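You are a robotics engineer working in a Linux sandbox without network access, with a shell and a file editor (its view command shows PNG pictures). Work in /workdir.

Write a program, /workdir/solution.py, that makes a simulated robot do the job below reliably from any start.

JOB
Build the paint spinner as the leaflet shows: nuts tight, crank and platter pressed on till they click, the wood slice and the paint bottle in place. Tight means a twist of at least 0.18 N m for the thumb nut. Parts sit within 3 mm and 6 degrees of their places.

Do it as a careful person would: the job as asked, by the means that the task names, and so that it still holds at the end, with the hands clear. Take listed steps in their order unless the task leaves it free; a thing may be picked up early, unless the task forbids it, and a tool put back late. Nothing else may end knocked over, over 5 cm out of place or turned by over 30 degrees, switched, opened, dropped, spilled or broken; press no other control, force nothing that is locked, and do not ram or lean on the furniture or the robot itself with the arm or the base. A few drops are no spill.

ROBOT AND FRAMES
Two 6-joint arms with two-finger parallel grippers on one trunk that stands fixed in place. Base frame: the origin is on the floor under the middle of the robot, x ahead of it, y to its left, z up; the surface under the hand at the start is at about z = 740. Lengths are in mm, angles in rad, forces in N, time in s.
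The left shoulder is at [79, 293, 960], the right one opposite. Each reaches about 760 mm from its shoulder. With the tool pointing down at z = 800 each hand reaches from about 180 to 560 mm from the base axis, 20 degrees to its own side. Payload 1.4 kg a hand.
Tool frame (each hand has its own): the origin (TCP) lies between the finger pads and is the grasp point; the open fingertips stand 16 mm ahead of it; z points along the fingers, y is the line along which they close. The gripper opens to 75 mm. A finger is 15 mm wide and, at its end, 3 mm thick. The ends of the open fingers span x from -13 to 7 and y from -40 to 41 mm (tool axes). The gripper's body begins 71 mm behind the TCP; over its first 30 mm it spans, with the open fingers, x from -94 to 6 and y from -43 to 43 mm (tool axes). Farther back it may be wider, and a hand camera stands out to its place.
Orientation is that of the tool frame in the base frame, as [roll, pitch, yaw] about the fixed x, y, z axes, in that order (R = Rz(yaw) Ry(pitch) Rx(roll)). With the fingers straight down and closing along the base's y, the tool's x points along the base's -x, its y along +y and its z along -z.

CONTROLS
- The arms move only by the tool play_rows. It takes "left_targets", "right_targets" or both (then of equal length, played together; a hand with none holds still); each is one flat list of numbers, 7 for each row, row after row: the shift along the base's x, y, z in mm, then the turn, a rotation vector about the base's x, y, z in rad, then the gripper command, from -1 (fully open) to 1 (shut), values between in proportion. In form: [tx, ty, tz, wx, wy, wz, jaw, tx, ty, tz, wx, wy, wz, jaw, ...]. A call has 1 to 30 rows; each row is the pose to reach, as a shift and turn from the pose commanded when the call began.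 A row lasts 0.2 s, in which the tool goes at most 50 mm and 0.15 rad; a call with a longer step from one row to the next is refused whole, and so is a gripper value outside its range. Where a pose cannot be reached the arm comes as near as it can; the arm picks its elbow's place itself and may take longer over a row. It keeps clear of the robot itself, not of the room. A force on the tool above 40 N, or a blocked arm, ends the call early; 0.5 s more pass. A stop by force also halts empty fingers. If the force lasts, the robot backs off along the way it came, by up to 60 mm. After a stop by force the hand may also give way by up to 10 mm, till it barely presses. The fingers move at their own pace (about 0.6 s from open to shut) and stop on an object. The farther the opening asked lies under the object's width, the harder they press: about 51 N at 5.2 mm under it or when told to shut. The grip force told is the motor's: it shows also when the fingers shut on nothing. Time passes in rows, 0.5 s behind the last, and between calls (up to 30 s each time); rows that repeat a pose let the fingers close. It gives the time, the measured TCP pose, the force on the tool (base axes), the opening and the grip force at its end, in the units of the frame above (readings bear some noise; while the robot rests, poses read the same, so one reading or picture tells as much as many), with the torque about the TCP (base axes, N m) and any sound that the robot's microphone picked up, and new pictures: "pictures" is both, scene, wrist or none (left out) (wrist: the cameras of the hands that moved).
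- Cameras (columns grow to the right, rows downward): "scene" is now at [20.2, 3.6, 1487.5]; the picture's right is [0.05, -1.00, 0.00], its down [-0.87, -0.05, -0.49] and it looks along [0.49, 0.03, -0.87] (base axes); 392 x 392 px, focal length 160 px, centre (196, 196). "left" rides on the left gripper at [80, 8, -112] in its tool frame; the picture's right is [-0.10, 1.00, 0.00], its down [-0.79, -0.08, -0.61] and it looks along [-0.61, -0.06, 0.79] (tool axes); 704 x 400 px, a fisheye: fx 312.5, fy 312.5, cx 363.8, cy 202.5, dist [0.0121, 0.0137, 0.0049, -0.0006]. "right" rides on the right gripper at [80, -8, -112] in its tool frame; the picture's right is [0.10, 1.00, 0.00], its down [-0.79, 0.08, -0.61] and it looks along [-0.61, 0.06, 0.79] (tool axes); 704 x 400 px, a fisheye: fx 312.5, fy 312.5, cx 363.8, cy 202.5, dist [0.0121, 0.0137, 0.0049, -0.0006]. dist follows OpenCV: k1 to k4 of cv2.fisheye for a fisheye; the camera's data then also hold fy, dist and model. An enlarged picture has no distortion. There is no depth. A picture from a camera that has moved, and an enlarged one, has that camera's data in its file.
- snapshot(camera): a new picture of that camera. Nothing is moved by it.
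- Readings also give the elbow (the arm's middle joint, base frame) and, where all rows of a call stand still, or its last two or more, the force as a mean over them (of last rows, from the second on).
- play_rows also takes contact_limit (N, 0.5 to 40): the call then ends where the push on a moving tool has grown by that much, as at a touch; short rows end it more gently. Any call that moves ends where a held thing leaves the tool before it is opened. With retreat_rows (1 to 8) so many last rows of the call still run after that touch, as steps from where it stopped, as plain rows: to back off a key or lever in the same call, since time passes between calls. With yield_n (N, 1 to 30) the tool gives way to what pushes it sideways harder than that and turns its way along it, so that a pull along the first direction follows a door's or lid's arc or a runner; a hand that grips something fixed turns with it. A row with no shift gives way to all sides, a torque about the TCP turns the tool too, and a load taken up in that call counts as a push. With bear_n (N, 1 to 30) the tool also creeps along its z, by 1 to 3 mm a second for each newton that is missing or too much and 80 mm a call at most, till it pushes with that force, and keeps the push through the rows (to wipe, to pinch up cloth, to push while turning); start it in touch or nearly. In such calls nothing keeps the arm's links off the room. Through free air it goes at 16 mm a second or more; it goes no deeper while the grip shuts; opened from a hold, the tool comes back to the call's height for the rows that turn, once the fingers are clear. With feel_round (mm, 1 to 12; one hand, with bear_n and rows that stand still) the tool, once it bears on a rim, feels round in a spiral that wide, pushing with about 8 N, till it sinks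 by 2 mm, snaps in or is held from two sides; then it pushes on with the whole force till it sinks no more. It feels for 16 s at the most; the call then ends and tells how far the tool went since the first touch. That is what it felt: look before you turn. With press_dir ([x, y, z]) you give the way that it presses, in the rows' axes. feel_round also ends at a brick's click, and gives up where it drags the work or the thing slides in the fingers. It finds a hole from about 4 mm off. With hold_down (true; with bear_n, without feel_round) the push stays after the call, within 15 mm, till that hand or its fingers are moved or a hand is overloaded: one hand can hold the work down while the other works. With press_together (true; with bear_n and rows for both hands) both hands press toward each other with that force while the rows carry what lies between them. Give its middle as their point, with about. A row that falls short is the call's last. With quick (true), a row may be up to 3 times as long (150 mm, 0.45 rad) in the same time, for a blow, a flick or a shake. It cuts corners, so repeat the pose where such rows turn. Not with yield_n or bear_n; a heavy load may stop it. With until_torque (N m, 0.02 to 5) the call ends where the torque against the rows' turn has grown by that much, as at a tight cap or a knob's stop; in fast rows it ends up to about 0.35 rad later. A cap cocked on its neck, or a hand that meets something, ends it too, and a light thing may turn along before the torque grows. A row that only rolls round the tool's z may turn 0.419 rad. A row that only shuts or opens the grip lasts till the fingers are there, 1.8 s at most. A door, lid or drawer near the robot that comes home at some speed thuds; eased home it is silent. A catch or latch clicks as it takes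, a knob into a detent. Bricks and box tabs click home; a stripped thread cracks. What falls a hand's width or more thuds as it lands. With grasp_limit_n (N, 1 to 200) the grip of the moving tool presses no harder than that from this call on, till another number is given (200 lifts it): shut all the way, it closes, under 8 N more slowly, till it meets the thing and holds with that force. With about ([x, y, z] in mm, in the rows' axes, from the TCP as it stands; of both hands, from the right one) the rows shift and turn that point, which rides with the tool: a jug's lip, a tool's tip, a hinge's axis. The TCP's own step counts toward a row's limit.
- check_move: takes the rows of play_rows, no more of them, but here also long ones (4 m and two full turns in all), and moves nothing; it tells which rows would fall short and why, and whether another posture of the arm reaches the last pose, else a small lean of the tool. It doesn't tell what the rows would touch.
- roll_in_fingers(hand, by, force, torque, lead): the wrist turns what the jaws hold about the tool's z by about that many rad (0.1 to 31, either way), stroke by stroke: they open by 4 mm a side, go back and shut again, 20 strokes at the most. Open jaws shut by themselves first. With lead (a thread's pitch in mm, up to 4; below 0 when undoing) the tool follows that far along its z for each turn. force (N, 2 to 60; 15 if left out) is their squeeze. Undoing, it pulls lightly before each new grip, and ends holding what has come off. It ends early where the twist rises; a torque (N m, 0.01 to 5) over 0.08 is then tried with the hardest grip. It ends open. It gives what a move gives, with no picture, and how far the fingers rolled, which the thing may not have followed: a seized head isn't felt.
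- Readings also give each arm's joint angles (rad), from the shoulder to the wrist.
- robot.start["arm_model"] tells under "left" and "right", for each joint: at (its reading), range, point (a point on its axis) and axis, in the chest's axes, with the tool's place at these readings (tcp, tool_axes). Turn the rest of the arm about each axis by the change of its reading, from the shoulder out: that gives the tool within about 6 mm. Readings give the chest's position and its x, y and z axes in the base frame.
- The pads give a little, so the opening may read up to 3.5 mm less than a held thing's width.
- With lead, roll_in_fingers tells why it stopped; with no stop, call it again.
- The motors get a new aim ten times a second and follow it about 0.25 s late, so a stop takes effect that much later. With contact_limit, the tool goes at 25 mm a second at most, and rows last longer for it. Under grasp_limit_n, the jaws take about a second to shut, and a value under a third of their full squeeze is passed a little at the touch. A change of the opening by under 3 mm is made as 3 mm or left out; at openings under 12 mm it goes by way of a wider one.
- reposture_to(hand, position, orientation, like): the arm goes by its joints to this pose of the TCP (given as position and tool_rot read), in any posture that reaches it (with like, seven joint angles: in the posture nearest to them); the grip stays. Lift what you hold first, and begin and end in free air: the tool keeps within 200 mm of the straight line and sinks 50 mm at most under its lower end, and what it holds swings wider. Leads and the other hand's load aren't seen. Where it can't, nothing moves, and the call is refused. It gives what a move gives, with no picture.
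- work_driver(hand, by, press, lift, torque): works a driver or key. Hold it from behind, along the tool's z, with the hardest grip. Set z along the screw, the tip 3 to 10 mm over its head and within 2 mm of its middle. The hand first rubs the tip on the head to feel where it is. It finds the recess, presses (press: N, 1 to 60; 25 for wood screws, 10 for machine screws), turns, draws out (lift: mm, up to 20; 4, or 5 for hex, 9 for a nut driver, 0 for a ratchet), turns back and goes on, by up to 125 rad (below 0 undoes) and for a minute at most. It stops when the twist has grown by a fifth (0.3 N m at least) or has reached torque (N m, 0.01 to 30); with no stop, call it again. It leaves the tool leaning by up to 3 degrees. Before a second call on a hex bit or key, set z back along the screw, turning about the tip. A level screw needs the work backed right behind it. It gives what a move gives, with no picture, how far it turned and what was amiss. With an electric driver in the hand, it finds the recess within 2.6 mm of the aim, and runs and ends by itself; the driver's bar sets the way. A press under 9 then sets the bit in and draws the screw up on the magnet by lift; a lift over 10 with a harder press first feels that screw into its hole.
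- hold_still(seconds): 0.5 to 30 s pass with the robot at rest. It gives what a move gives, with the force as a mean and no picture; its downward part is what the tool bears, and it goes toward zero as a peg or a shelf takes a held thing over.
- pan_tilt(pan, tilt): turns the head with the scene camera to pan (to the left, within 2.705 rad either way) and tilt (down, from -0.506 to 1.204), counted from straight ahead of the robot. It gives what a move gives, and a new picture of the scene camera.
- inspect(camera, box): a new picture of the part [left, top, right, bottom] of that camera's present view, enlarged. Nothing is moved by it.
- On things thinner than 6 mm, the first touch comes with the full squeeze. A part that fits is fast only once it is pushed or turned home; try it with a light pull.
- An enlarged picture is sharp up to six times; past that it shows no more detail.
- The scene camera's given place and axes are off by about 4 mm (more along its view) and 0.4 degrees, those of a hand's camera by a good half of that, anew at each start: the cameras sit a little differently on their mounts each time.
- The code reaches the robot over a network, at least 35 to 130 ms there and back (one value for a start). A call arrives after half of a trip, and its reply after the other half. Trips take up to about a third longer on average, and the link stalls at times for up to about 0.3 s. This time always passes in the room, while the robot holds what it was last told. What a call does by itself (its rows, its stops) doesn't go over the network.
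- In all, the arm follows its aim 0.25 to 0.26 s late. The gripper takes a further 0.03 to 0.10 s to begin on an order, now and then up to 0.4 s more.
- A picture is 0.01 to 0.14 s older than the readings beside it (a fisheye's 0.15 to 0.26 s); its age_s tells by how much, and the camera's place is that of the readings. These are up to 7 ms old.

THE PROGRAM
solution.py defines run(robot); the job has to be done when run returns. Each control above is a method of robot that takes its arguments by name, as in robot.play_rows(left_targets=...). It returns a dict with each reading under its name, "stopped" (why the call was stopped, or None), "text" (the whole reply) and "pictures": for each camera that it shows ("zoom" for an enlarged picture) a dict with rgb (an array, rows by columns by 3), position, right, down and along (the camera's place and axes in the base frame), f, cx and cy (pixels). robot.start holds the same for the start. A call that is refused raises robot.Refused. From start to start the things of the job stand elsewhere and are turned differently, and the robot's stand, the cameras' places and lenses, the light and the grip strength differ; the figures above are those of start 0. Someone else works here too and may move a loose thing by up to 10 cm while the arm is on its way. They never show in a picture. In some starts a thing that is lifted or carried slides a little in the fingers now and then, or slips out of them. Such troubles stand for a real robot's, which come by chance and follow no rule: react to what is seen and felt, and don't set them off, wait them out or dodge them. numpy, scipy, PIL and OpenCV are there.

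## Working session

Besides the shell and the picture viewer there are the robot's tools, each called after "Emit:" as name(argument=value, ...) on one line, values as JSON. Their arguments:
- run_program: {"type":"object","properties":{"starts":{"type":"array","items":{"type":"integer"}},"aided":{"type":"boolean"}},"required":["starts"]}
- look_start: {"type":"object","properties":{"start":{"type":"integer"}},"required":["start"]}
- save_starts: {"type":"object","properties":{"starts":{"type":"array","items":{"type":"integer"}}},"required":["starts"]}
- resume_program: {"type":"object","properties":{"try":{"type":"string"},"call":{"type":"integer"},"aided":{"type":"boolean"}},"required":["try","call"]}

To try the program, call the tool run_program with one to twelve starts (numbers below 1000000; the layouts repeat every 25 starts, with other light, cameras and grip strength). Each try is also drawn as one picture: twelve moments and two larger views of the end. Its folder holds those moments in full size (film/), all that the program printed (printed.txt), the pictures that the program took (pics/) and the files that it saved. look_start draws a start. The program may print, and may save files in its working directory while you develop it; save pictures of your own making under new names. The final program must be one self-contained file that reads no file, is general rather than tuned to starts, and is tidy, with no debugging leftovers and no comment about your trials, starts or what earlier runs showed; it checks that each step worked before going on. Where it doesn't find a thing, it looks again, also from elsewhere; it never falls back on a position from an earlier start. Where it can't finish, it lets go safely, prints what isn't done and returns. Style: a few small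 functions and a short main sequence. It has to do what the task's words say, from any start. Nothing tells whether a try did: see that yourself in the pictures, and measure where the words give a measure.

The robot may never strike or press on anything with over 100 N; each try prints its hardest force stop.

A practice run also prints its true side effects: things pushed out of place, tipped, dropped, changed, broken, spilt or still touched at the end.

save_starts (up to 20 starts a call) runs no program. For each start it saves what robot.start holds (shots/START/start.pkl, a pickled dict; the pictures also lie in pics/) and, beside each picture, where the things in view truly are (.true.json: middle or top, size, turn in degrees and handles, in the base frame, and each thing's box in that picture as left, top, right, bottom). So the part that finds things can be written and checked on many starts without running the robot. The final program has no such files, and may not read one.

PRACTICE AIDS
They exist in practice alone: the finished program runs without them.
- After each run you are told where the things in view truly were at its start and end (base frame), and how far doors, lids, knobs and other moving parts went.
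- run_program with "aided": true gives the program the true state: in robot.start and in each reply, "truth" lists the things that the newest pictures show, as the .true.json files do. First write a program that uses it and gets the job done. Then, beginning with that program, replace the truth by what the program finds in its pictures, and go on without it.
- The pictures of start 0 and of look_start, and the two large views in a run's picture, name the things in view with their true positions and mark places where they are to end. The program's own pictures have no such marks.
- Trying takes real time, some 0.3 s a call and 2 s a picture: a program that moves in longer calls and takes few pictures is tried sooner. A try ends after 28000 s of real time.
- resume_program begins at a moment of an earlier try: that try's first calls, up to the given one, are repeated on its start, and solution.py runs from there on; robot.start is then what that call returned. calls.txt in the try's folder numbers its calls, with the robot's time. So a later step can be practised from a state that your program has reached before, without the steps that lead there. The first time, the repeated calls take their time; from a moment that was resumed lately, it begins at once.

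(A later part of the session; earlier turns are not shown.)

```bash
cd /workdir; ls; wc -l dev/src/*.py; cat dev/src/i_hand.py
```

```text
dev
pics
runs
shots
solution.py
start0
  114 dev/src/a_geom.py
  211 dev/src/b_view.py
  199 dev/src/c_shape.py
  178 dev/src/d_parts.py
  171 dev/src/e_arm.py
  110 dev/src/f_survey.py
  206 dev/src/g_plan.py
  165 dev/src/h_bench.py
  412 dev/src/i_hand.py
 1766 total


# ---------------------------------------------------------------- handling

STROKE = 2.5      # turn of a nut between two grips
TIGHT = 0.3       # twist to be read on a nut, the wrist's friction included
SLANT = 12 * DEG  # of a socket as it is set on its hub
TRIES = 7


def outline(thing):
    return apply(thing.frame, thing.shape.hull)


def raised(frame, height):
    return shifted(frame, UP * height)


def pick(bench, arm, thing, carry):
    kind, thing.frame, arm.pinch, arm.opening = thing.kind, carry.start, carry.pinch, carry.pinch.opening
    clear = max(30, thing.shape.height - carry.pinch.height + 20)
    bench.travel(arm, raised(thing.frame @ carry.grip, clear))
    bench.find_again(arm, thing, bench.look(arm, outline(thing)), 14)
    arm.settle(raised(thing.frame @ carry.grip, clear - 8), 3, 6)
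    arm.move(raised(thing.frame @ carry.grip, 10), step=8)
    bench.find_again(arm, thing, bench.look(arm, outline(thing)), 4)
    arm.settle(raised(thing.frame @ carry.grip, -1), 2.2, 2)
    if np.linalg.norm((arm.tool() - thing.frame @ carry.grip)[:3, 3]) > 5.5:
        raise Failure(f"the fingers do not get round the {kind.name}")
    arm.set_jaw(0, grasp_limit_n=20 if kind is BOTTLE else 200)
    note(" width", arm.told("width"), arm.told("gripper_force"), arm.told("contact_force"))  # dbg
    if not arm.holds():
        raise Failure(f"the fingers missed the {kind.name}")
    bench.find_again(arm, thing, bench.look(arm, outline(thing)), 6)
    arm.held, arm.grasp, arm.source = thing, inv(arm.tool()) @ thing.frame, thing.frame
    note(" picked", (arm.grasp @ carry.grip)[:3, 3], rotvec((arm.grasp @ carry.grip)[:3, :3]) / DEG)  # dbg


def let_go(arm):
    """Open the fingers and draw them up, clear of the thing."""
    thing, arm.held = arm.held, None
    thing.frame = arm.tool() @ arm.grasp
    arm.start_from_here()
    arm.set_jaw(arm.pinch.opening)
    arm.move(raised(arm.tool(), max(26, thing.shape.height - arm.pinch.height + 12)), step=10)


def put_down(bench, arm, frame):
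    thing, unloaded = arm.held, arm.sag
    if thing.kind is BASE:
        arm.settle(raised(arm.tool(), 16), 6, 4)
        arm.move(raised(frame, 16) @ inv(arm.grasp), step=15)
        bench.look(arm)
    else:
        bench.travel(arm, raised(frame, 25) @ inv(arm.grasp))
        with suppress(Failure):
            bench.check_grasp(arm, bench.look(arm))
    arm.settle(raised(frame, 14) @ inv(arm.grasp), 3, 5)
    arm.sag = unloaded
    arm.move(raised(frame, -6) @ inv(arm.grasp), step=3)
    let_go(arm)
    thing.frame = upright(*thing.frame[:2, 3], TABLE_Z, yaw_of(thing.frame))
    bench.find_again(arm, thing, bench.look(arm, outline(thing)), 10)


def meshing_yaw(bench, arm, seat, views):
    """The nearest turn of the held gear at which its teeth fall between those of the gear before it."""
    before = bench.mounted[-1]
    frame, _ = locate_on_seat(bench, before, views, [arm.held])
    before.yaw = yaw_of(frame)
    teeth = seat.kind.symmetry
    return seat.yaw + wrap((np.pi - before.kind.symmetry * before.yaw) / teeth - seat.yaw, 2 * np.pi / teeth)


def locate_on_seat(bench, seat, views, others=(), heights=(0,)):
    """The pose, on the base, of a part that should be on its seat, and the evidence for it."""
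    shape, others, found = seat.kind.shape, [Thing(BASE, bench.base.frame, BASE.shape), *others], []
    for height in heights:
        _, frame = search(views[1], shape, raised(bench.base.frame @ seat.frame(), height), 0, turns_of(seat.kind), others)
        found.append(refine(views[1:], shape, frame, (0.2, 0.2, 3, 0.02, 0.02, 0.05), others))
    frame, share = max(found, key=lambda entry: entry[1])
    shot(views, shape, frame, others, share)  # dbg
    return inv(bench.base.frame) @ frame, evidence(views, shape, frame, others)


def look_at_seat(bench, arm, seat, heights):
    """The pose, on the base, of the part on a seat, at one of about these heights; None if it is not there."""
    views = bench.look(arm, apply(bench.base.frame @ seat.frame(), seat.kind.shape.hull))
    bench.find_again(arm, bench.base, views, 10, [Thing(None, bench.base.frame @ seat.frame(), seat.kind.shape)])
    frame, seen = locate_on_seat(bench, seat, views, heights=heights)
    note(" SEATED", seat.kind.name, frame[:3, 3] - (seat.x, seat.y, seat.z), lean_of(frame) / DEG, wrap(yaw_of(frame) - seat.yaw) / DEG, seen)  # dbg
    return frame if seen > seat.kind.least else None


def sits_well(seat, frame):
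    return frame is not None and abs(frame[2, 3] - seat.z - seat.rise) < 2.5 and lean_of(frame) < 4 * DEG


def update_rise(bench, arm, seat):
    """Measure how far a part that is being screwed or pressed on still stands over its place."""
    frame = look_at_seat(bench, arm, seat, (0, -2))
    if frame is None:
        raise Failure(f"the {seat.kind.name} is not to be seen on its seat")
    seat.rise, seat.yaw = frame[2, 3] - seat.z, yaw_of(frame)
    bench.base.shape = assembly(bench.mounted)


def hover(bench, arm, seat):
    """Bring the held part right over its seat, just clear of the pin. Returns the seat's pose."""
    height = seat.entry + 22
    bench.travel(arm, raised(bench.base.frame @ seat.frame(), height) @ inv(arm.grasp))
    for reach in (14, 3, 3, 3):
        views = bench.look(arm, apply(bench.base.frame @ seat.frame(), [[0, 0, 0]]))
        bench.check_grasp(arm, views)
        bench.find_again(arm, bench.base, views, reach)
        if seat.kind in GEARS[1:]:
            seat.yaw = meshing_yaw(bench, arm, seat, views)
        target = bench.base.frame @ seat.frame()
        miss = inv(target) @ arm.held.frame
        note(" hover", miss[:3, 3] - UP * seat.entry, rotvec(miss[:3, :3]) / DEG)  # dbg
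        if reach == 3 and np.linalg.norm(miss[:2, 3]) < 1.5 and lean_of(miss) < 1.2 * DEG:
            break
        arm.settle(raised(target, seat.entry + 7) @ inv(arm.grasp), 1.2, 4)
    return target


def offset_from(arm, target):
    return (arm.tool() @ arm.grasp - target)[:3, 3]


def slant_on(bench, arm, target, entry):
    """Tip a held socket so that its low side takes the hub's edge, draw it up against that and stand it upright."""
    def at(slant, forward, height, side=0.0):
        place = target[:3, 3] + forward * ahead + side * across + height * UP
        return pose(place, rot(np.cross(ahead, UP) * slant) @ target[:3, :3]) @ inv(arm.grasp)

    across = unit(arm.tool()[:3, 1] * [1, 1, 0])
    choices = []
    for ahead in np.cross(across, UP) * [[1], [-1]]:
        tools = np.array([at(SLANT, 0, entry), at(SLANT, 12, entry)])
        gap = clearances(tools, arm.pinch.width, bench.others(arm.held)).min()
        choices.append((min(gap, 6) - 20 * (~arm.reaches(tools, 0.2)).any(), ahead))
    ahead = max(choices, key=lambda choice: choice[0])[1]
    arm.settle(at(SLANT, -2.5, entry + 7), 1.2, 3)
    arm.move(at(SLANT, -2.5, entry - 12), step=3)
    note("  slant", ahead, offset_from(arm, target), arm.told("contact_force"))  # dbg
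    arm.move(*(at(SLANT, forward, entry - 12, 1.5 * (-1) ** forward) for forward in range(-2, 13)), step=4, pause=False)
    note("  drawn", offset_from(arm, target), arm.told("contact_force"))  # dbg
    arm.move(at(-SLANT / 5, 6, -9), at(0, 0, -8), step=2)
    note("  stood", offset_from(arm, target), arm.told("contact_force"))  # dbg


def rub_round(arm, target, height, aim, centre):
    """Move the held part in a spiral while it is pushed down toward a height over the target."""
    turns = np.arange(1, 25) * np.pi / 4
    spiral = (1.5 + 0.2 * turns)[:, None] * np.c_[np.cos(turns), np.sin(turns)] + centre
    arm.move(*(shifted(target, (*point, height)) @ inv(arm.grasp) for point in (*spiral, aim)), pause=False)
    note("  circled", offset_from(arm, target), arm.told("contact_force"))  # dbg


def sink(arm, target, entry, slack=1.5):
    """Lower the held part onto a pose under light pressure. Where it lands on the rim, lift it and aim off;
    where it catches, rub it round."""
    def at(height):
        return shifted(target, (*aim, height)) @ inv(arm.grasp)

    aim, pecks = np.zeros(2), 0
    while (before := offset_from(arm, target)[2]) > slack:
        arm.move(at(max(min(before - 13, entry - 9), -8)), step=3)
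        *miss, height = offset_from(arm, target)
        note("  sink", offset_from(arm, target), arm.told("contact_force"))  # dbg
        if height > max(slack, entry - 3) and pecks < 2:
            aim, pecks = aim - 0.8 * np.array(miss), pecks + 1
            arm.move(at(entry + 6), step=4)
            note("  peck", offset_from(arm, target), arm.told("contact_force"))  # dbg
        elif height > max(slack, before - 2):
            rub_round(arm, target, height - 10, aim, aim - miss)
            if offset_from(arm, target)[2] > height - 2:
                break


def mount(bench, arm, seat):
    thing, seat.tried = arm.held, True
    for number in range(6):
        target = hover(bench, arm, seat)
        if seat.kind in (CRANK, PLATTER) and number % 3 < 2:
            slant_on(bench, arm, target, seat.entry)
        else:
            sink(arm, target, seat.entry)
        if seat.kind is GUARD:    # held by its wall, it can tip so far that the hand does not feel it rest on the collar
            rub_round(arm, target, -6, (0, 0), -offset_from(arm, target)[:2])
        if offset_from(arm, target)[2] < min(2.5, seat.entry / 2):
            break
        arm.start_from_here()
        arm.move(raised(arm.tool(), 15), step=5)
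    else:
        raise Failure(f"the {seat.kind.name} does not go onto its seat")
    let_go(arm)
    frame = look_at_seat(bench, arm, seat, (0, 3))
    if not sits_well(seat, frame):
        raise Failure(f"the {seat.kind.name} does not sit well")
    seat.yaw = yaw_of(frame)
    bench.count_in(thing, seat)


def work_place(bench, kind, frame, lean):
    """The arm that works best at a pose on the base, and its tool's pose from there."""
    holds = Holds(bench.arms, kind, bench.base.frame @ frame, bench.others(bench.base) + [Thing(
        None, bench.base.frame, assembly([seat for seat in bench.mounted if seat.kind is not kind]))], 25, lean)
    carry = holds.carry_to(holds)
    if not np.isfinite(carry.cost):
        raise Failure(f"no arm reaches the {kind.name}")
    bench.make_way_for(carry.arm)
    note("WORK", kind.name, carry.arm.side, np.arccos(-carry.grip[2, 2]) / DEG, carry.cost)  # dbg
    return carry.arm, inv(bench.base.frame @ frame) @ carry.start @ carry.grip


def twist_home(arm):
    """Turn the gripped nut on by small steps; True once it has held against the full twist twice running."""
    start, firm = arm.tool(), 0
    for turn in np.arange(1, 13) * 0.03:
        arm.move(start @ upright(0, 0, 0, turn))
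        note("  turn", turn / DEG, rotvec((inv(start) @ arm.tool())[:3, :3]) / DEG, np.array(arm.told("moment")) * 10, arm.told("contact_force"))  # dbg
        firm = firm + 1 if arm.told("moment")[2] > TIGHT else 0
        if firm >= 2 and turn > 0.13:
            return True
    return False


def tighten(bench, seat):
    """Screw a nut down, stroke by stroke, till it is tight."""
    def at(turn, height=0.0):
        return bench.base.frame @ upright(seat.x, seat.y, seat.z + seat.rise + height, turn) @ grip

    arm, grip = work_place(bench, NUT, upright(seat.x, seat.y, seat.z + seat.rise), 0.01)
    arm.pinch, tight = NUT.pinches[0], False
    arm.opening = arm.pinch.opening
    bench.travel(arm, at(STROKE / 2, 20))
    for stroke in range(26):
        if tight or stroke % 3 == 0:
            update_rise(bench, arm, seat)
        if tight and seat.rise < 1.5:
            arm.move(at(STROKE / 2, 25), step=10)
            return
        arm.settle(at(STROKE / 2), 1.8, 2.5)
        arm.set_jaw(0, grasp_limit_n=200)
        note("  stroke", arm.told("width"), (inv(at(STROKE / 2)) @ arm.tool())[:3, 3], arm.told("contact_force"), np.array(arm.told("moment")) * 10)  # dbg
        if not arm.holds():
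            raise Failure("the fingers missed the thumb nut")
        try:
            arm.move(at(-STROKE / 2, -3), step=5 if seat.rise < 2 else 10, pause=False, until_torque=TIGHT)
            tight = False
        except Stopped:
            tight = twist_home(arm)
        note("  stroked", tight, arm.told("width"), rotvec((inv(at(0)) @ arm.tool())[:3, :3]) / DEG, (inv(at(0)) @ arm.tool())[:3, 3], arm.told("contact_force"), np.array(arm.told("moment")) * 10)  # dbg
        arm.start_from_here()
        arm.set_jaw(arm.pinch.opening)
        arm.move(at(STROKE / 2, 3), step=10)
    raise Failure("the thumb nut does not come tight")


def press_home(bench, seat):
    """Push on the middle of a part with the shut fingers, harder and harder, till it clicks."""
    def at(shift):
        return shifted(bench.base.frame @ top @ tip, shift)

    top = upright(seat.x, seat.y, seat.z + seat.rise + (19 if seat.kind is CRANK else 16.5))
    arm, tip = work_place(bench, PUSH_POINT, top, 0.25)
    arm.opening = 0
    bench.travel(arm, at(28 * UP))
    update_rise(bench, arm, seat)
    arm.settle(at(6 * UP), 1.5, 3)
    push = -10 * UP
    while push[2] > -110 and not bench.clicked:
        arm.move(at(push), step=3)
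        force = np.array(arm.told("contact_force"))
        note("  press", push, (arm.tool() - at(0))[:3, 3], rotvec((inv(at(0)) @ arm.tool())[:3, :3]) / DEG, force, arm.told("moment"))  # dbg
        push += [*(0.9 * force[:2]), -np.clip(34 - force[2], 2, 9)]
    arm.move(at(0), at(28 * UP), step=10)
    update_rise(bench, arm, seat)
    if not bench.clicked:
        raise Failure(f"the {seat.kind.name} has not clicked")


def carry_out(bench, thing, carry, seat=None):
    if not np.isfinite(carry.cost):
        raise Failure(f"no arm can take the {thing.kind.name} there")
    note("CARRY", thing.kind.name, carry.arm.side, np.arccos(-carry.grip[2, 2]) / DEG, carry.to_seat, carry.start[:2, 3], carry.end[:2, 3], carry.cost)  # dbg
    arm = carry.arm
    bench.make_way_for(arm)
    arm.misses[thing.kind, carry.number] += 1
    pick(bench, arm, thing, carry)
    if carry.to_seat:
        seat.yaw = yaw_of(inv(bench.base.frame) @ carry.end)
        mount(bench, arm, seat)
    else:
        put_down(bench, arm, carry.end)
    arm.misses[thing.kind, carry.number] -= 1


def place_base(bench):
    site = plan_site(bench)
    if site is bench.base.frame:
        return
    keep_out = [Thing(None, frame, BASE.shape) for frame in sweep(bench.base.frame, site)]
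    for thing in in_the_way(bench, site):
        carry_out(bench, thing, plan_aside(bench, thing, site, keep_out))
    here = Holds(bench.arms, BASE, bench.base.frame, bench.things)
    carry_out(bench, bench.base, here.carry_to(Holds(bench.arms, BASE, site, bench.others(bench.base))))
    bench.survey()


def fetch_early(bench):
    """Bring in the parts that would be shut off later."""
    for thing in bench.loose():
        if walled_in(bench, thing):
            built = Thing(None, bench.base.frame, assembly(bench.steps))
            carry_out(bench, thing, plan_aside(bench, thing, built.frame, [built]))


def left_on_seat(bench, seat):
    """The part that an earlier try may have left on or over its seat."""
    top = upright(seat.x, seat.y, max(seat.z + seat.entry + seat.kind.shape.height, bench.base.shape.height))
    arm, tip = work_place(bench, PUSH_POINT, top, 0.25)
    arm.opening = 75
    bench.travel(arm, raised(bench.base.frame @ top @ tip, 15))
    frame = look_at_seat(bench, arm, seat, np.arange(0, seat.entry + 2, 2.5))
    return None if frame is None else Thing(seat.kind, bench.base.frame @ frame, seat.kind.shape)


def fit_part(bench, seat):
    """Bring a part to its seat, by way of the table where one grip does not do."""
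    things = [thing for thing in bench.things if thing.kind is seat.kind]
    if seat.tried and len(things) < seat.kind.count and (thing := left_on_seat(bench, seat)):
        if sits_well(seat, inv(bench.base.frame) @ thing.frame):
            seat.yaw = yaw_of(inv(bench.base.frame) @ thing.frame)
            return bench.count_in(thing, seat)
        things = [thing]
        bench.things.append(thing)
    if not things:
        raise Failure(f"no {seat.kind.name} is to be seen")
    for _ in range(4):
        carry, thing = min(((plan_carry(bench, thing, seat), thing) for thing in things), key=lambda plan: plan[0].cost)
        if blocker := blocker_of(bench, thing):
            carry = plan_aside(bench, blocker, bench.base.frame, [Thing(None, thing.frame, Shape(ring(0, 1, 120)))])
        carry_out(bench, blocker or thing, carry, seat)
        if carry.to_seat:
            return None
    raise Failure(f"the {seat.kind.name} does not come within reach of its seat")


def back_off(bench):
    """Put back or let go of what a hand holds, and lift it clear."""
    for arm in set(bench.arms) - bench.parked:
        arm.start_from_here()
        arm.sag = arm.sag.clip(-0.004, 0.004)
        if arm.held and arm.holds():
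            arm.move(raised(arm.tool(), 10 if arm.held.kind is BASE else 30), step=5)
            put_down(bench, arm, arm.source)
        else:
            arm.held = None
            arm.set_jaw(max(arm.opening, min(75, arm.told("width") + 14)))
            arm.move(raised(arm.tool(), 40), step=8)


def attempt(bench, step, *arguments):
    """Carry out a step; after a setback, free the hands, look round and begin it anew."""
    for number in range(1, TRIES + 1):
        try:
            if number > 1:
                note("RETRY", number)  # dbg
                back_off(bench)
                bench.survey()
            return step(bench, *arguments)
        except Failure as failure:
            print(f"Setback: {failure}")
            note("SETBACK", failure)  # dbg
            if number == TRIES:
                raise


def build(bench):
    if not RESUME:  # dbg
        attempt(bench, Bench.calibrate)
        attempt(bench, place_base)
        attempt(bench, fetch_early)
    if RESUME and bench.mounted and bench.mounted[-1].rise > 1.5: attempt(bench, tighten if bench.mounted[-1].kind is NUT else press_home, bench.mounted[-1])  # dbg
    for seat in bench.steps[len(bench.mounted):]:
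        checkpoint(bench, bench.steps)  # dbg
        bench.clicked = False
        attempt(bench, fit_part, seat)
        if seat.rise:
            checkpoint(bench, bench.steps)  # dbg
            attempt(bench, tighten if seat.kind is NUT else press_home, seat)


def run(robot):
    if RESUME: bench = resumed(robot)  # dbg
    else:  # dbg
        bench = Bench(robot)
    try:
        build(bench)
        print("The paint spinner is built.")
    except Failure as failure:
        missing = ", ".join(seat.kind.name for seat in bench.steps if seat not in bench.mounted)
        print(f"Not finished: {failure}. Not fitted: {missing}.")
        with suppress(Failure):
            back_off(bench)
    for arm in bench.arms:
        with suppress(Failure):
            bench.park(arm)
    final_pictures(bench)  # dbg
```

```bash
cd /workdir; cat dev/src/g_plan.py dev/src/e_arm.py
```

```text
# ---------------------------------------------------------------- planning who grips what, and how

TILTS = np.array([-32, -22, -12, 0, 10, 20, 30, 37, 42, 47, 50, 53, 55, 57, 59, 61]) * DEG
RELAY_COST = 4.0


@dataclass
class Carry:
    """One arm takes a thing, with the tool at grip in the thing's frame, from one pose to another."""
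    cost: float
    arm: Arm = None
    number: int = 0
    pinch: Pinch = None
    grip: np.ndarray = None
    start: np.ndarray = None
    end: np.ndarray = None
    to_seat: bool = False


def grips_of(kind):
    """Poses of the tool in the thing's frame, their tilts and their pinches. A steep grip reaches for a far thing,
    and takes it high enough to keep the camera off the table."""
    grips = []
    for pinch, tilt in itertools.product(kind.pinches, TILTS):
        height, short = pinch.height - 7.5 * min(tilt, 0), max(6 - 7.7 * tilt, 0)
        needed = 88 * np.sin(tilt) - 114 * np.cos(tilt) - 2
        if needed > max(height, min(height + 12, kind.shape.height - 6)):
            continue
        for turn in pinch.turns:
            rotation, lowest = tool_rotation(turn, tilt), [*pinch.at, max(height, needed)] - rot(UP * turn)[:, 0] * short
            grips.append((pose(lowest - rotation @ [FINGER[0, 1], 0, FINGER[0, 0]], rotation), tilt, pinch))
    return map(np.array, zip(*grips))


def reach_costs(arms, tools, rise, spare=1.0):
    """For each arm, the cost of working at these tool poses and up to rise above them."""
    low = tools.reshape(-1, 4, 4)
    costs = []
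    for arm in arms:
        joints, stretch = arm.joints(low)
        fine = arm.reaches(low, spare) & arm.reaches(pose(UP * rise) @ low, spare)
        fine &= (np.abs(joints[5]) < 1.9) & (np.abs(joints[4]) < 1.0) & (joints[3] > -1.3)
        cost = 0.25 * joints[5] ** 2 + (np.maximum(stretch - 485 + 40 * spare, 0) / 28) ** 2 + np.maximum(stretch - 502, 0)
        costs.append(np.where(fine, cost, np.inf))
    return np.reshape(costs, (2, *tools.shape[:-2]))


def clearances(tools, width, things):
    """How near the hand comes to any of the things at each tool pose; the fingertips may skim a surface."""
    points = hand_points(width) @ tools[:, :3, :3].transpose(0, 2, 1) + tools[:, None, :3, 3]
    points[..., 2] = np.maximum(points[..., 2], points[..., 2].min(axis=1, keepdims=True) + 6)
    gaps = np.full(points.shape[:2], 15.0)
    for thing in things:
        if np.linalg.norm(tools[0, :2, 3] - thing.frame[:2, 3]) < thing.shape.radius + 280:
            local = apply(inv(thing.frame), points)
            near = (np.hypot(local[..., 0], local[..., 1]) < thing.shape.radius + 15) & (local[..., 2] < thing.shape.height + 15)
            gaps[near] = np.min([gaps[near]] + [layer.gap(local[near]) for layer in thing.shape.layers], axis=0)
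    return gaps.min(axis=1)


class Holds:
    """The cost of each arm's each grip on a thing at one pose, and the turn of the thing that goes with it.
    The hand has to reach up to rise above it; a tilt of lean costs 1."""

    def __init__(self, arms, kind, frame, obstacles, rise=30, lean=0.7, spare=1.0):
        self.arms, (self.grips, tilts, self.pinches), frames = arms, grips_of(kind), kind.alike(frame)
        tools = frames @ self.grips[:, None]
        costs = reach_costs(arms, tools, rise, spare) + ((tilts / lean) ** 2 + 8 * np.maximum(tilts - 0.8, 0))[:, None]
        gaps = np.zeros(costs.shape[1:])
        for pinch in kind.pinches:
            usable = (costs.min(axis=0) < 50) & (self.pinches == pinch)[:, None]
            if usable.any():
                gaps[usable] = clearances(tools[usable], pinch.opening, obstacles)
        costs += np.where(gaps > 2, 6 / np.maximum(gaps, 2), np.inf)
        self.costs, self.frames = costs.min(axis=2), frames[costs.argmin(axis=2)]
        self.costs += 1.5 * (self.pinches != kind.pinches[0])
        self.costs += [[0.7 * arm.misses[kind, number] for number in range(len(tilts))] for arm in arms]

    def carry_to(self, other):
        costs = self.costs + other.costs
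        side, k = best = np.unravel_index(costs.argmin(), costs.shape)
        return Carry(costs[best], self.arms[side], k, self.pinches[k], self.grips[k], self.frames[best], other.frames[best])


def room_at(table, top, obstacles, shape, frames):
    """How far a shape at each of these poses stays from the obstacles and the table's edge."""
    free = np.uint8(top)
    for thing in obstacles:
        cv2.fillConvexPoly(free, cv2.convexHull(np.int32(table.cell(apply(thing.frame, thing.shape.hull))[:, ::-1])), 0)
    cells = table.cell(shape.footprint() @ frames[:, :3, :3].transpose(0, 2, 1) + frames[:, None, :3, 3])
    return cv2.distanceTransform(free, cv2.DIST_L2, 5)[cells[..., 0], cells[..., 1]].min(axis=1)


def table_poses(xs, ys, yaws):
    turns = np.array([upright(0, 0, 0, yaw) for yaw in yaws])
    return (np.array([upright(x, y, TABLE_Z) for x in xs for y in ys])[:, None] @ turns).reshape(-1, 4, 4)


def plan_relay(bench, thing, here, seated, keep_out=()):
    """Carry a thing to a free spot from where it goes on to its seat most easily."""
    kind, others = thing.kind, bench.others(thing)
    yaws = yaw_of(thing.frame) + np.arange(24 if kind.symmetry == 1 else 1) * 15 * DEG
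    spots = table_poses(np.arange(200, 640, 20), np.arange(-540, 541, 30), yaws)
    room = room_at(bench.table, bench.top, others + list(keep_out), thing.shape, spots)
    spots, room = spots[room > 14], room[room > 14]
    extra = 25 / room + np.linalg.norm(spots[:, :2, 3] - thing.frame[:2, 3], axis=1) / 500
    grips, tilts, _ = grips_of(kind)
    frames = kind.alike(spots)[:, ::3]
    rough = np.dstack([reach_costs(bench.arms, frames @ grip, 30).min(axis=2) for grip in grips]) + (tilts / 0.7) ** 2
    first, second = ((rough + holds.costs[:, None]).min(axis=(0, 2)) for holds in (here, seated))
    carries = []
    for k in np.argsort(first + np.minimum(second, 3 * RELAY_COST) + extra)[:12]:
        there = Holds(bench.arms, kind, spots[k], others + list(keep_out))
        carries.append(here.carry_to(there))
        carries[-1].cost += min(there.carry_to(seated).cost, 3 * RELAY_COST) + extra[k] + RELAY_COST
    return min(carries, key=lambda carry: carry.cost, default=Carry(np.inf))


def holds_on(bench, thing, obstacles):
    return Holds(bench.arms, thing.kind, thing.frame, obstacles, 10, spare=0.1)


def plan_aside(bench, thing, site, keep_out):
    """Carry a thing to a free spot that suits a base at this site."""
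    seat = next(seat for seat in bench.steps if seat.kind is thing.kind)
    seated = Holds(bench.arms, thing.kind, site @ seat.frame(), [], seat.entry + 15, 0.25)
    return plan_relay(bench, thing, holds_on(bench, thing, bench.things), seated, keep_out)


def walled_in(bench, thing):
    """Whether the spinner, by the time that the thing is needed, will bar the hand's way to it."""
    turn = max(number for number, seat in enumerate(bench.steps) if seat.kind is thing.kind)
    built = Thing(BASE, bench.base.frame, assembly(bench.steps[:turn]))
    now, then = (holds_on(bench, thing, [base]).costs.min() for base in (bench.base, built))
    return then > now + 2 * RELAY_COST


def blocker_of(bench, thing):
    """A part that has to go before the hand can get at a thing, or None."""
    def free(obstacles):
        return np.isfinite(holds_on(bench, thing, obstacles).costs.min())

    near = sorted(bench.loose(), key=lambda other: apart(other.frame, thing.frame))[1:6]
    return None if free(bench.things) else next((other for other in near if free(bench.others(other))), None)


def plan_carry(bench, thing, seat):
    """Straight to the seat where that is easy, else by way of the table."""
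    here = holds_on(bench, thing, bench.things)
    seated = Holds(bench.arms, thing.kind, bench.base.frame @ seat.frame(), bench.others(thing), seat.entry + 15, 0.25)
    direct = here.carry_to(seated)
    direct.to_seat = True
    if direct.cost < seated.costs.min() + RELAY_COST + 3:
        return direct
    return min(direct, plan_relay(bench, thing, here, seated), key=lambda carry: carry.cost)


def sweep(start, end):
    """Poses on the way between two poses on the table."""
    turn = wrap(yaw_of(end) - yaw_of(start))
    return [upright(*(start[:3, 3] + part * (end[:3, 3] - start[:3, 3])), yaw_of(start) + part * turn)
            for part in np.linspace(0, 1, 6)]


def board_gaps(frames, thing):
    points = apply(thing.frame, thing.shape.footprint())
    return np.array([BASE.shape.layers[0].gap(apply(inv(frame), points)).min() for frame in frames])


def in_the_way(bench, site):
    """The things that the base would come too near on its way to a site."""
    frames, found = sweep(bench.base.frame, site), []
    for thing in bench.others(bench.base):
        if min(apart(frame, thing.frame) for frame in frames) < BASE.shape.radius + thing.shape.radius + 20:
            gaps = board_gaps(frames, thing)
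            if gaps[1:].min() < min(19, gaps[0] - 1):
                found.append(thing)
    return found


def strain(arms, sites):
    """How hard the pins of a base at these poses are to reach."""
    total = 0
    for x in STUDS + AXLES:
        pins = (sites @ [x, ROW_Y, 0, 1])[:, :2]
        reach = np.min([np.linalg.norm(pins - (SHOULDER[arm.side] + arm.slip)[:2], axis=1) for arm in arms], axis=0)
        total += (np.maximum(reach - 430, 0) / 12 if x in STUDS else np.maximum(reach - 450, 0) / 22) ** 2
    return total


def plan_site(bench):
    """Where the base is best built on: where it stands, or near by once some things are out of the way."""
    base = bench.base.frame
    sites = table_poses(base[0, 3] + np.arange(-240, 1, 10), base[1, 3] + np.arange(-160, 161, 20),
                        yaw_of(base) + np.arange(-9, 10) * 10 * DEG)
    sites = sites[(room_at(bench.table, bench.top, [], BASE.shape, sites) > 10) & (strain(bench.arms, sites) < 6)]
    corners = BASE.shape.layers[0].hull[::6]
    best = strain(bench.arms, base[None])[0], base
    costs = [RELAY_COST + np.linalg.norm(apply(site, corners) - apply(base, corners), axis=1).max() / 80 for site in sites]
    for cost, k in sorted(zip(costs + strain(bench.arms, sites), range(len(sites))))[:400]:
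        if cost < best[0]:
            cost += sum(RELAY_COST / 2 if thing.kind else np.inf for thing in in_the_way(bench, sites[k]))
            best = min(best, (cost, sites[k]), key=lambda entry: entry[0])
    return best[1]


# ---------------------------------------------------------------- arms

class Failure(Exception):
    """A step did not go as planned."""


class Stopped(Failure):
    """A move ended early."""


def heading_of(tool):
    return np.arctan2(-tool[0, 1], tool[1, 1])


class Arm:
    """One arm. Its readings are off by a shift and by a few degrees in the wrist's joints; pictures tell by how much.
    Its joints trail their commands, so each is led by its lag in the way that it last went, and by its sag."""

    LAG = np.array([3, 13, 9, 5, 4, 5]) * 1e-3

    def __init__(self, bench, side):
        self.bench, self.side, self.opening = bench, side, 75.0
        self.slip, self.twist, self.sag = np.zeros(3), np.zeros(6), np.zeros(6)
        self.held = self.pinch = self.grasp = self.source = None
        self.misses = Counter()
        self.start_afresh()
        view = View(bench.state["pictures"][side])
        fingers, _ = refine([view], FingerOutline(self.told("width")), self.aim, (3, 3, 3, 1e-5, 1e-5, 1e-5),
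                            windows=(5, 3, 1.5, 1))
        self.mount = inv(fingers) @ view.frame
        self.first_view, self.first_reading = self.masked(view), self.aim

    def start_afresh(self):
        self.aim, self.lead = self.reading(), np.zeros(6)
        self.start_from_here()

    def start_from_here(self):
        """Let the next move begin where the hand is, not where it was sent."""
        self.goal = self.joints_now()

    def told(self, name):
        return self.bench.state[f"{self.side}_{name}"]

    def holds(self):
        return max(self.pinch.width - 4.5, 0.7) < self.told("width") < self.pinch.width + 3

    def reading(self):
        return pose(self.told("position"), Rotation.from_euler("xyz", self.told("tool_rot")).as_matrix())

    def joints_now(self):
        return inverse_kinematics(self.side, self.reading())[0]

    def joints(self, tools):
        """The joint readings, and the arm's stretch, at true poses of the tool."""
        joints, stretch = inverse_kinematics(self.side, pose(-self.slip) @ tools)
        return (joints.T - self.twist).T, stretch

    def pose_at(self, joints):
        return shifted(forward_kinematics(self.side, joints + self.twist), self.slip)

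    def tool(self):
        return self.pose_at(self.joints_now())

    def learn(self, camera, reading):
        """Take over the correction that a located picture gives."""
        true, joints = camera @ inv(self.mount), inverse_kinematics(self.side, reading)[0]
        wrists = [Rotation.from_matrix(rot(-UP * joints[0]) @ frame[:3, :3] @ TOOL_DOWN) for frame in (true, reading)]
        self.twist[3:] = wrap(wrists[0].as_euler("YXZ") - wrists[1].as_euler("YXZ"))
        self.slip = self.slip + true[:3, 3] - self.pose_at(joints)[:3, 3]

    def limits(self, tools, spare):
        """Whether these poses are near enough for the arm, and whether they are far enough from the trunk.
        Spare (1 for a working pose) leaves room for corrections."""
        joints, stretch = self.joints(tools)
        return ((stretch < 511 - 12 * spare) & (joints[3] < 1.5 - 0.05 * spare),
                trunk_gap(self.side, forward_kinematics(self.side, joints)) > 1 + 6 * spare)

    def reaches(self, tools, spare):
        return np.logical_and(*self.limits(tools, spare))

    def within_reach(self, frame, spare):
        inward = unit((SHOULDER[self.side] - frame[:3, 3]) * [1, 1, 0])
        for _ in range(200):
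            near, far = self.limits(frame, spare)
            if near and far:
                break
            frame = shifted(frame, (1, 0, 0) if near else inward)
        return frame

    def line(self, start, end, step):
        """Poses along a straight line, turning the way that the wrist can."""
        swings = [self.joints(frame)[0][0] for frame in (start, end)]
        turn = swings[1] + wrap(heading_of(end) - swings[1]) - swings[0] - wrap(heading_of(start) - swings[0])
        shift, rest = end[:3, 3] - start[:3, 3], rotvec(rot(-UP * turn) @ end[:3, :3] @ start[:3, :3].T)
        count = int(max(np.linalg.norm(shift) / step, np.hypot(turn, np.linalg.norm(rest)) / min(0.125, step / 80))) + 1
        return [pose(start[:3, 3] + shift * part, rot(UP * turn * part) @ rot(rest * part) @ start[:3, :3])
                for part in np.arange(1, count + 1) / count]

    def command(self):
        """The pose to send for the goal."""
        joints = self.goal + self.lead * self.LAG + self.sag
        joints[2:4] = max(joints[2], 0.24), min(joints[3], 1.53)
        return forward_kinematics(self.side, joints)

    def play(self, aims, **options):
        """Play commanded poses, one a row, or more where a row would be too long."""
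        rows = []
        for last, aim in zip([self.aim] + aims, aims):
            move = inv(last) @ aim
            fits = np.linalg.norm(move[:3, 3]) < 49 and np.linalg.norm(rotvec(move[:3, :3])) < 0.147
            rows += [aim] if fits else self.line(last, aim, 45)
        jaw = float(np.clip(1 - self.opening / 37.5, -1, 1))
        for part in np.array_split(rows, (len(rows) + 20) // 21):
            targets = [[*(aim[:3, 3] - self.aim[:3, 3]), *rotvec(aim[:3, :3] @ self.aim[:3, :3].T), jaw] for aim in part]
            reply = self.bench.call("play_rows", **{f"{self.side}_targets": np.ravel(targets).tolist()}, **options)
            self.aim = part[-1]
            if reply["stopped"]:
                self.start_afresh()
                raise Stopped(reply["stopped"])
            if "out of reach" in reply["text"]:
                self.start_from_here()
                self.aim = self.command()
                raise Failure(f"the {self.side} arm fell short")

    def move(self, *targets, step=35, pause=True, **options):
        """Go through true poses of the tool."""
        aims = []
        for target in targets:
            for frame in self.line(self.pose_at(self.goal), target, step):
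                last, self.goal = self.goal, self.joints(self.within_reach(frame, 0.5 * (step > 20)))[0]
                self.lead = np.clip(self.lead + (self.goal - last) / 2e-3, -1, 1)
                aims.append(self.command())
            aims += aims[-1:] * pause
        self.play(aims, **options)

    def settle(self, target, level=1.2, height=2.0):
        """Go to a pose in free air, again and again till the hand is that near it."""
        gain, most = (0.8, 0.06) if self.held and self.held.kind is BASE else (0.2, 0.008)
        for _ in range(4):
            self.move(target, step=6)
            goal, tool = self.pose_at(self.goal), self.tool()
            miss, turn = (goal - tool)[:3, 3], rotvec(goal[:3, :3] @ tool[:3, :3].T)
            note("  settle", miss, turn / DEG, self.sag * 1e3)  # dbg
            if np.linalg.norm(miss[:2]) < level and abs(miss[2]) < height and np.linalg.norm(turn) < 1.2 * DEG:
                break
            self.sag = np.clip(self.sag + gain * (self.goal - self.joints_now()), -most, most)
            self.start_from_here()

    def set_jaw(self, width, **options):
        self.opening = width
        self.play([self.aim] * 3, **options)

    def picture(self, box=None):
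        """The hand camera's picture, or an enlarged part of it."""
        if box is None:
            return self.masked(View(self.bench.call("snapshot", camera=self.side)["pictures"][self.side]))
        return self.masked(View(self.bench.call("inspect", camera=self.side, box=list(map(float, box)))["pictures"]["zoom"]))

    def masked(self, view):
        """The view at the camera's true pose, with the hand itself masked out."""
        tool = self.tool()
        view.frame = tool @ self.mount
        view.call = len(LOGGED.log) - 1  # dbg
        for sign in (1, -1):
            sections = finger_sections(self.told("width"), sign)
            for pair in zip(sections, sections[1:]):
                view.hide(apply(tool, np.vstack(pair)), int(view.focal / 130))
        view.hide(apply(tool, BODY), 6)
        return view
```

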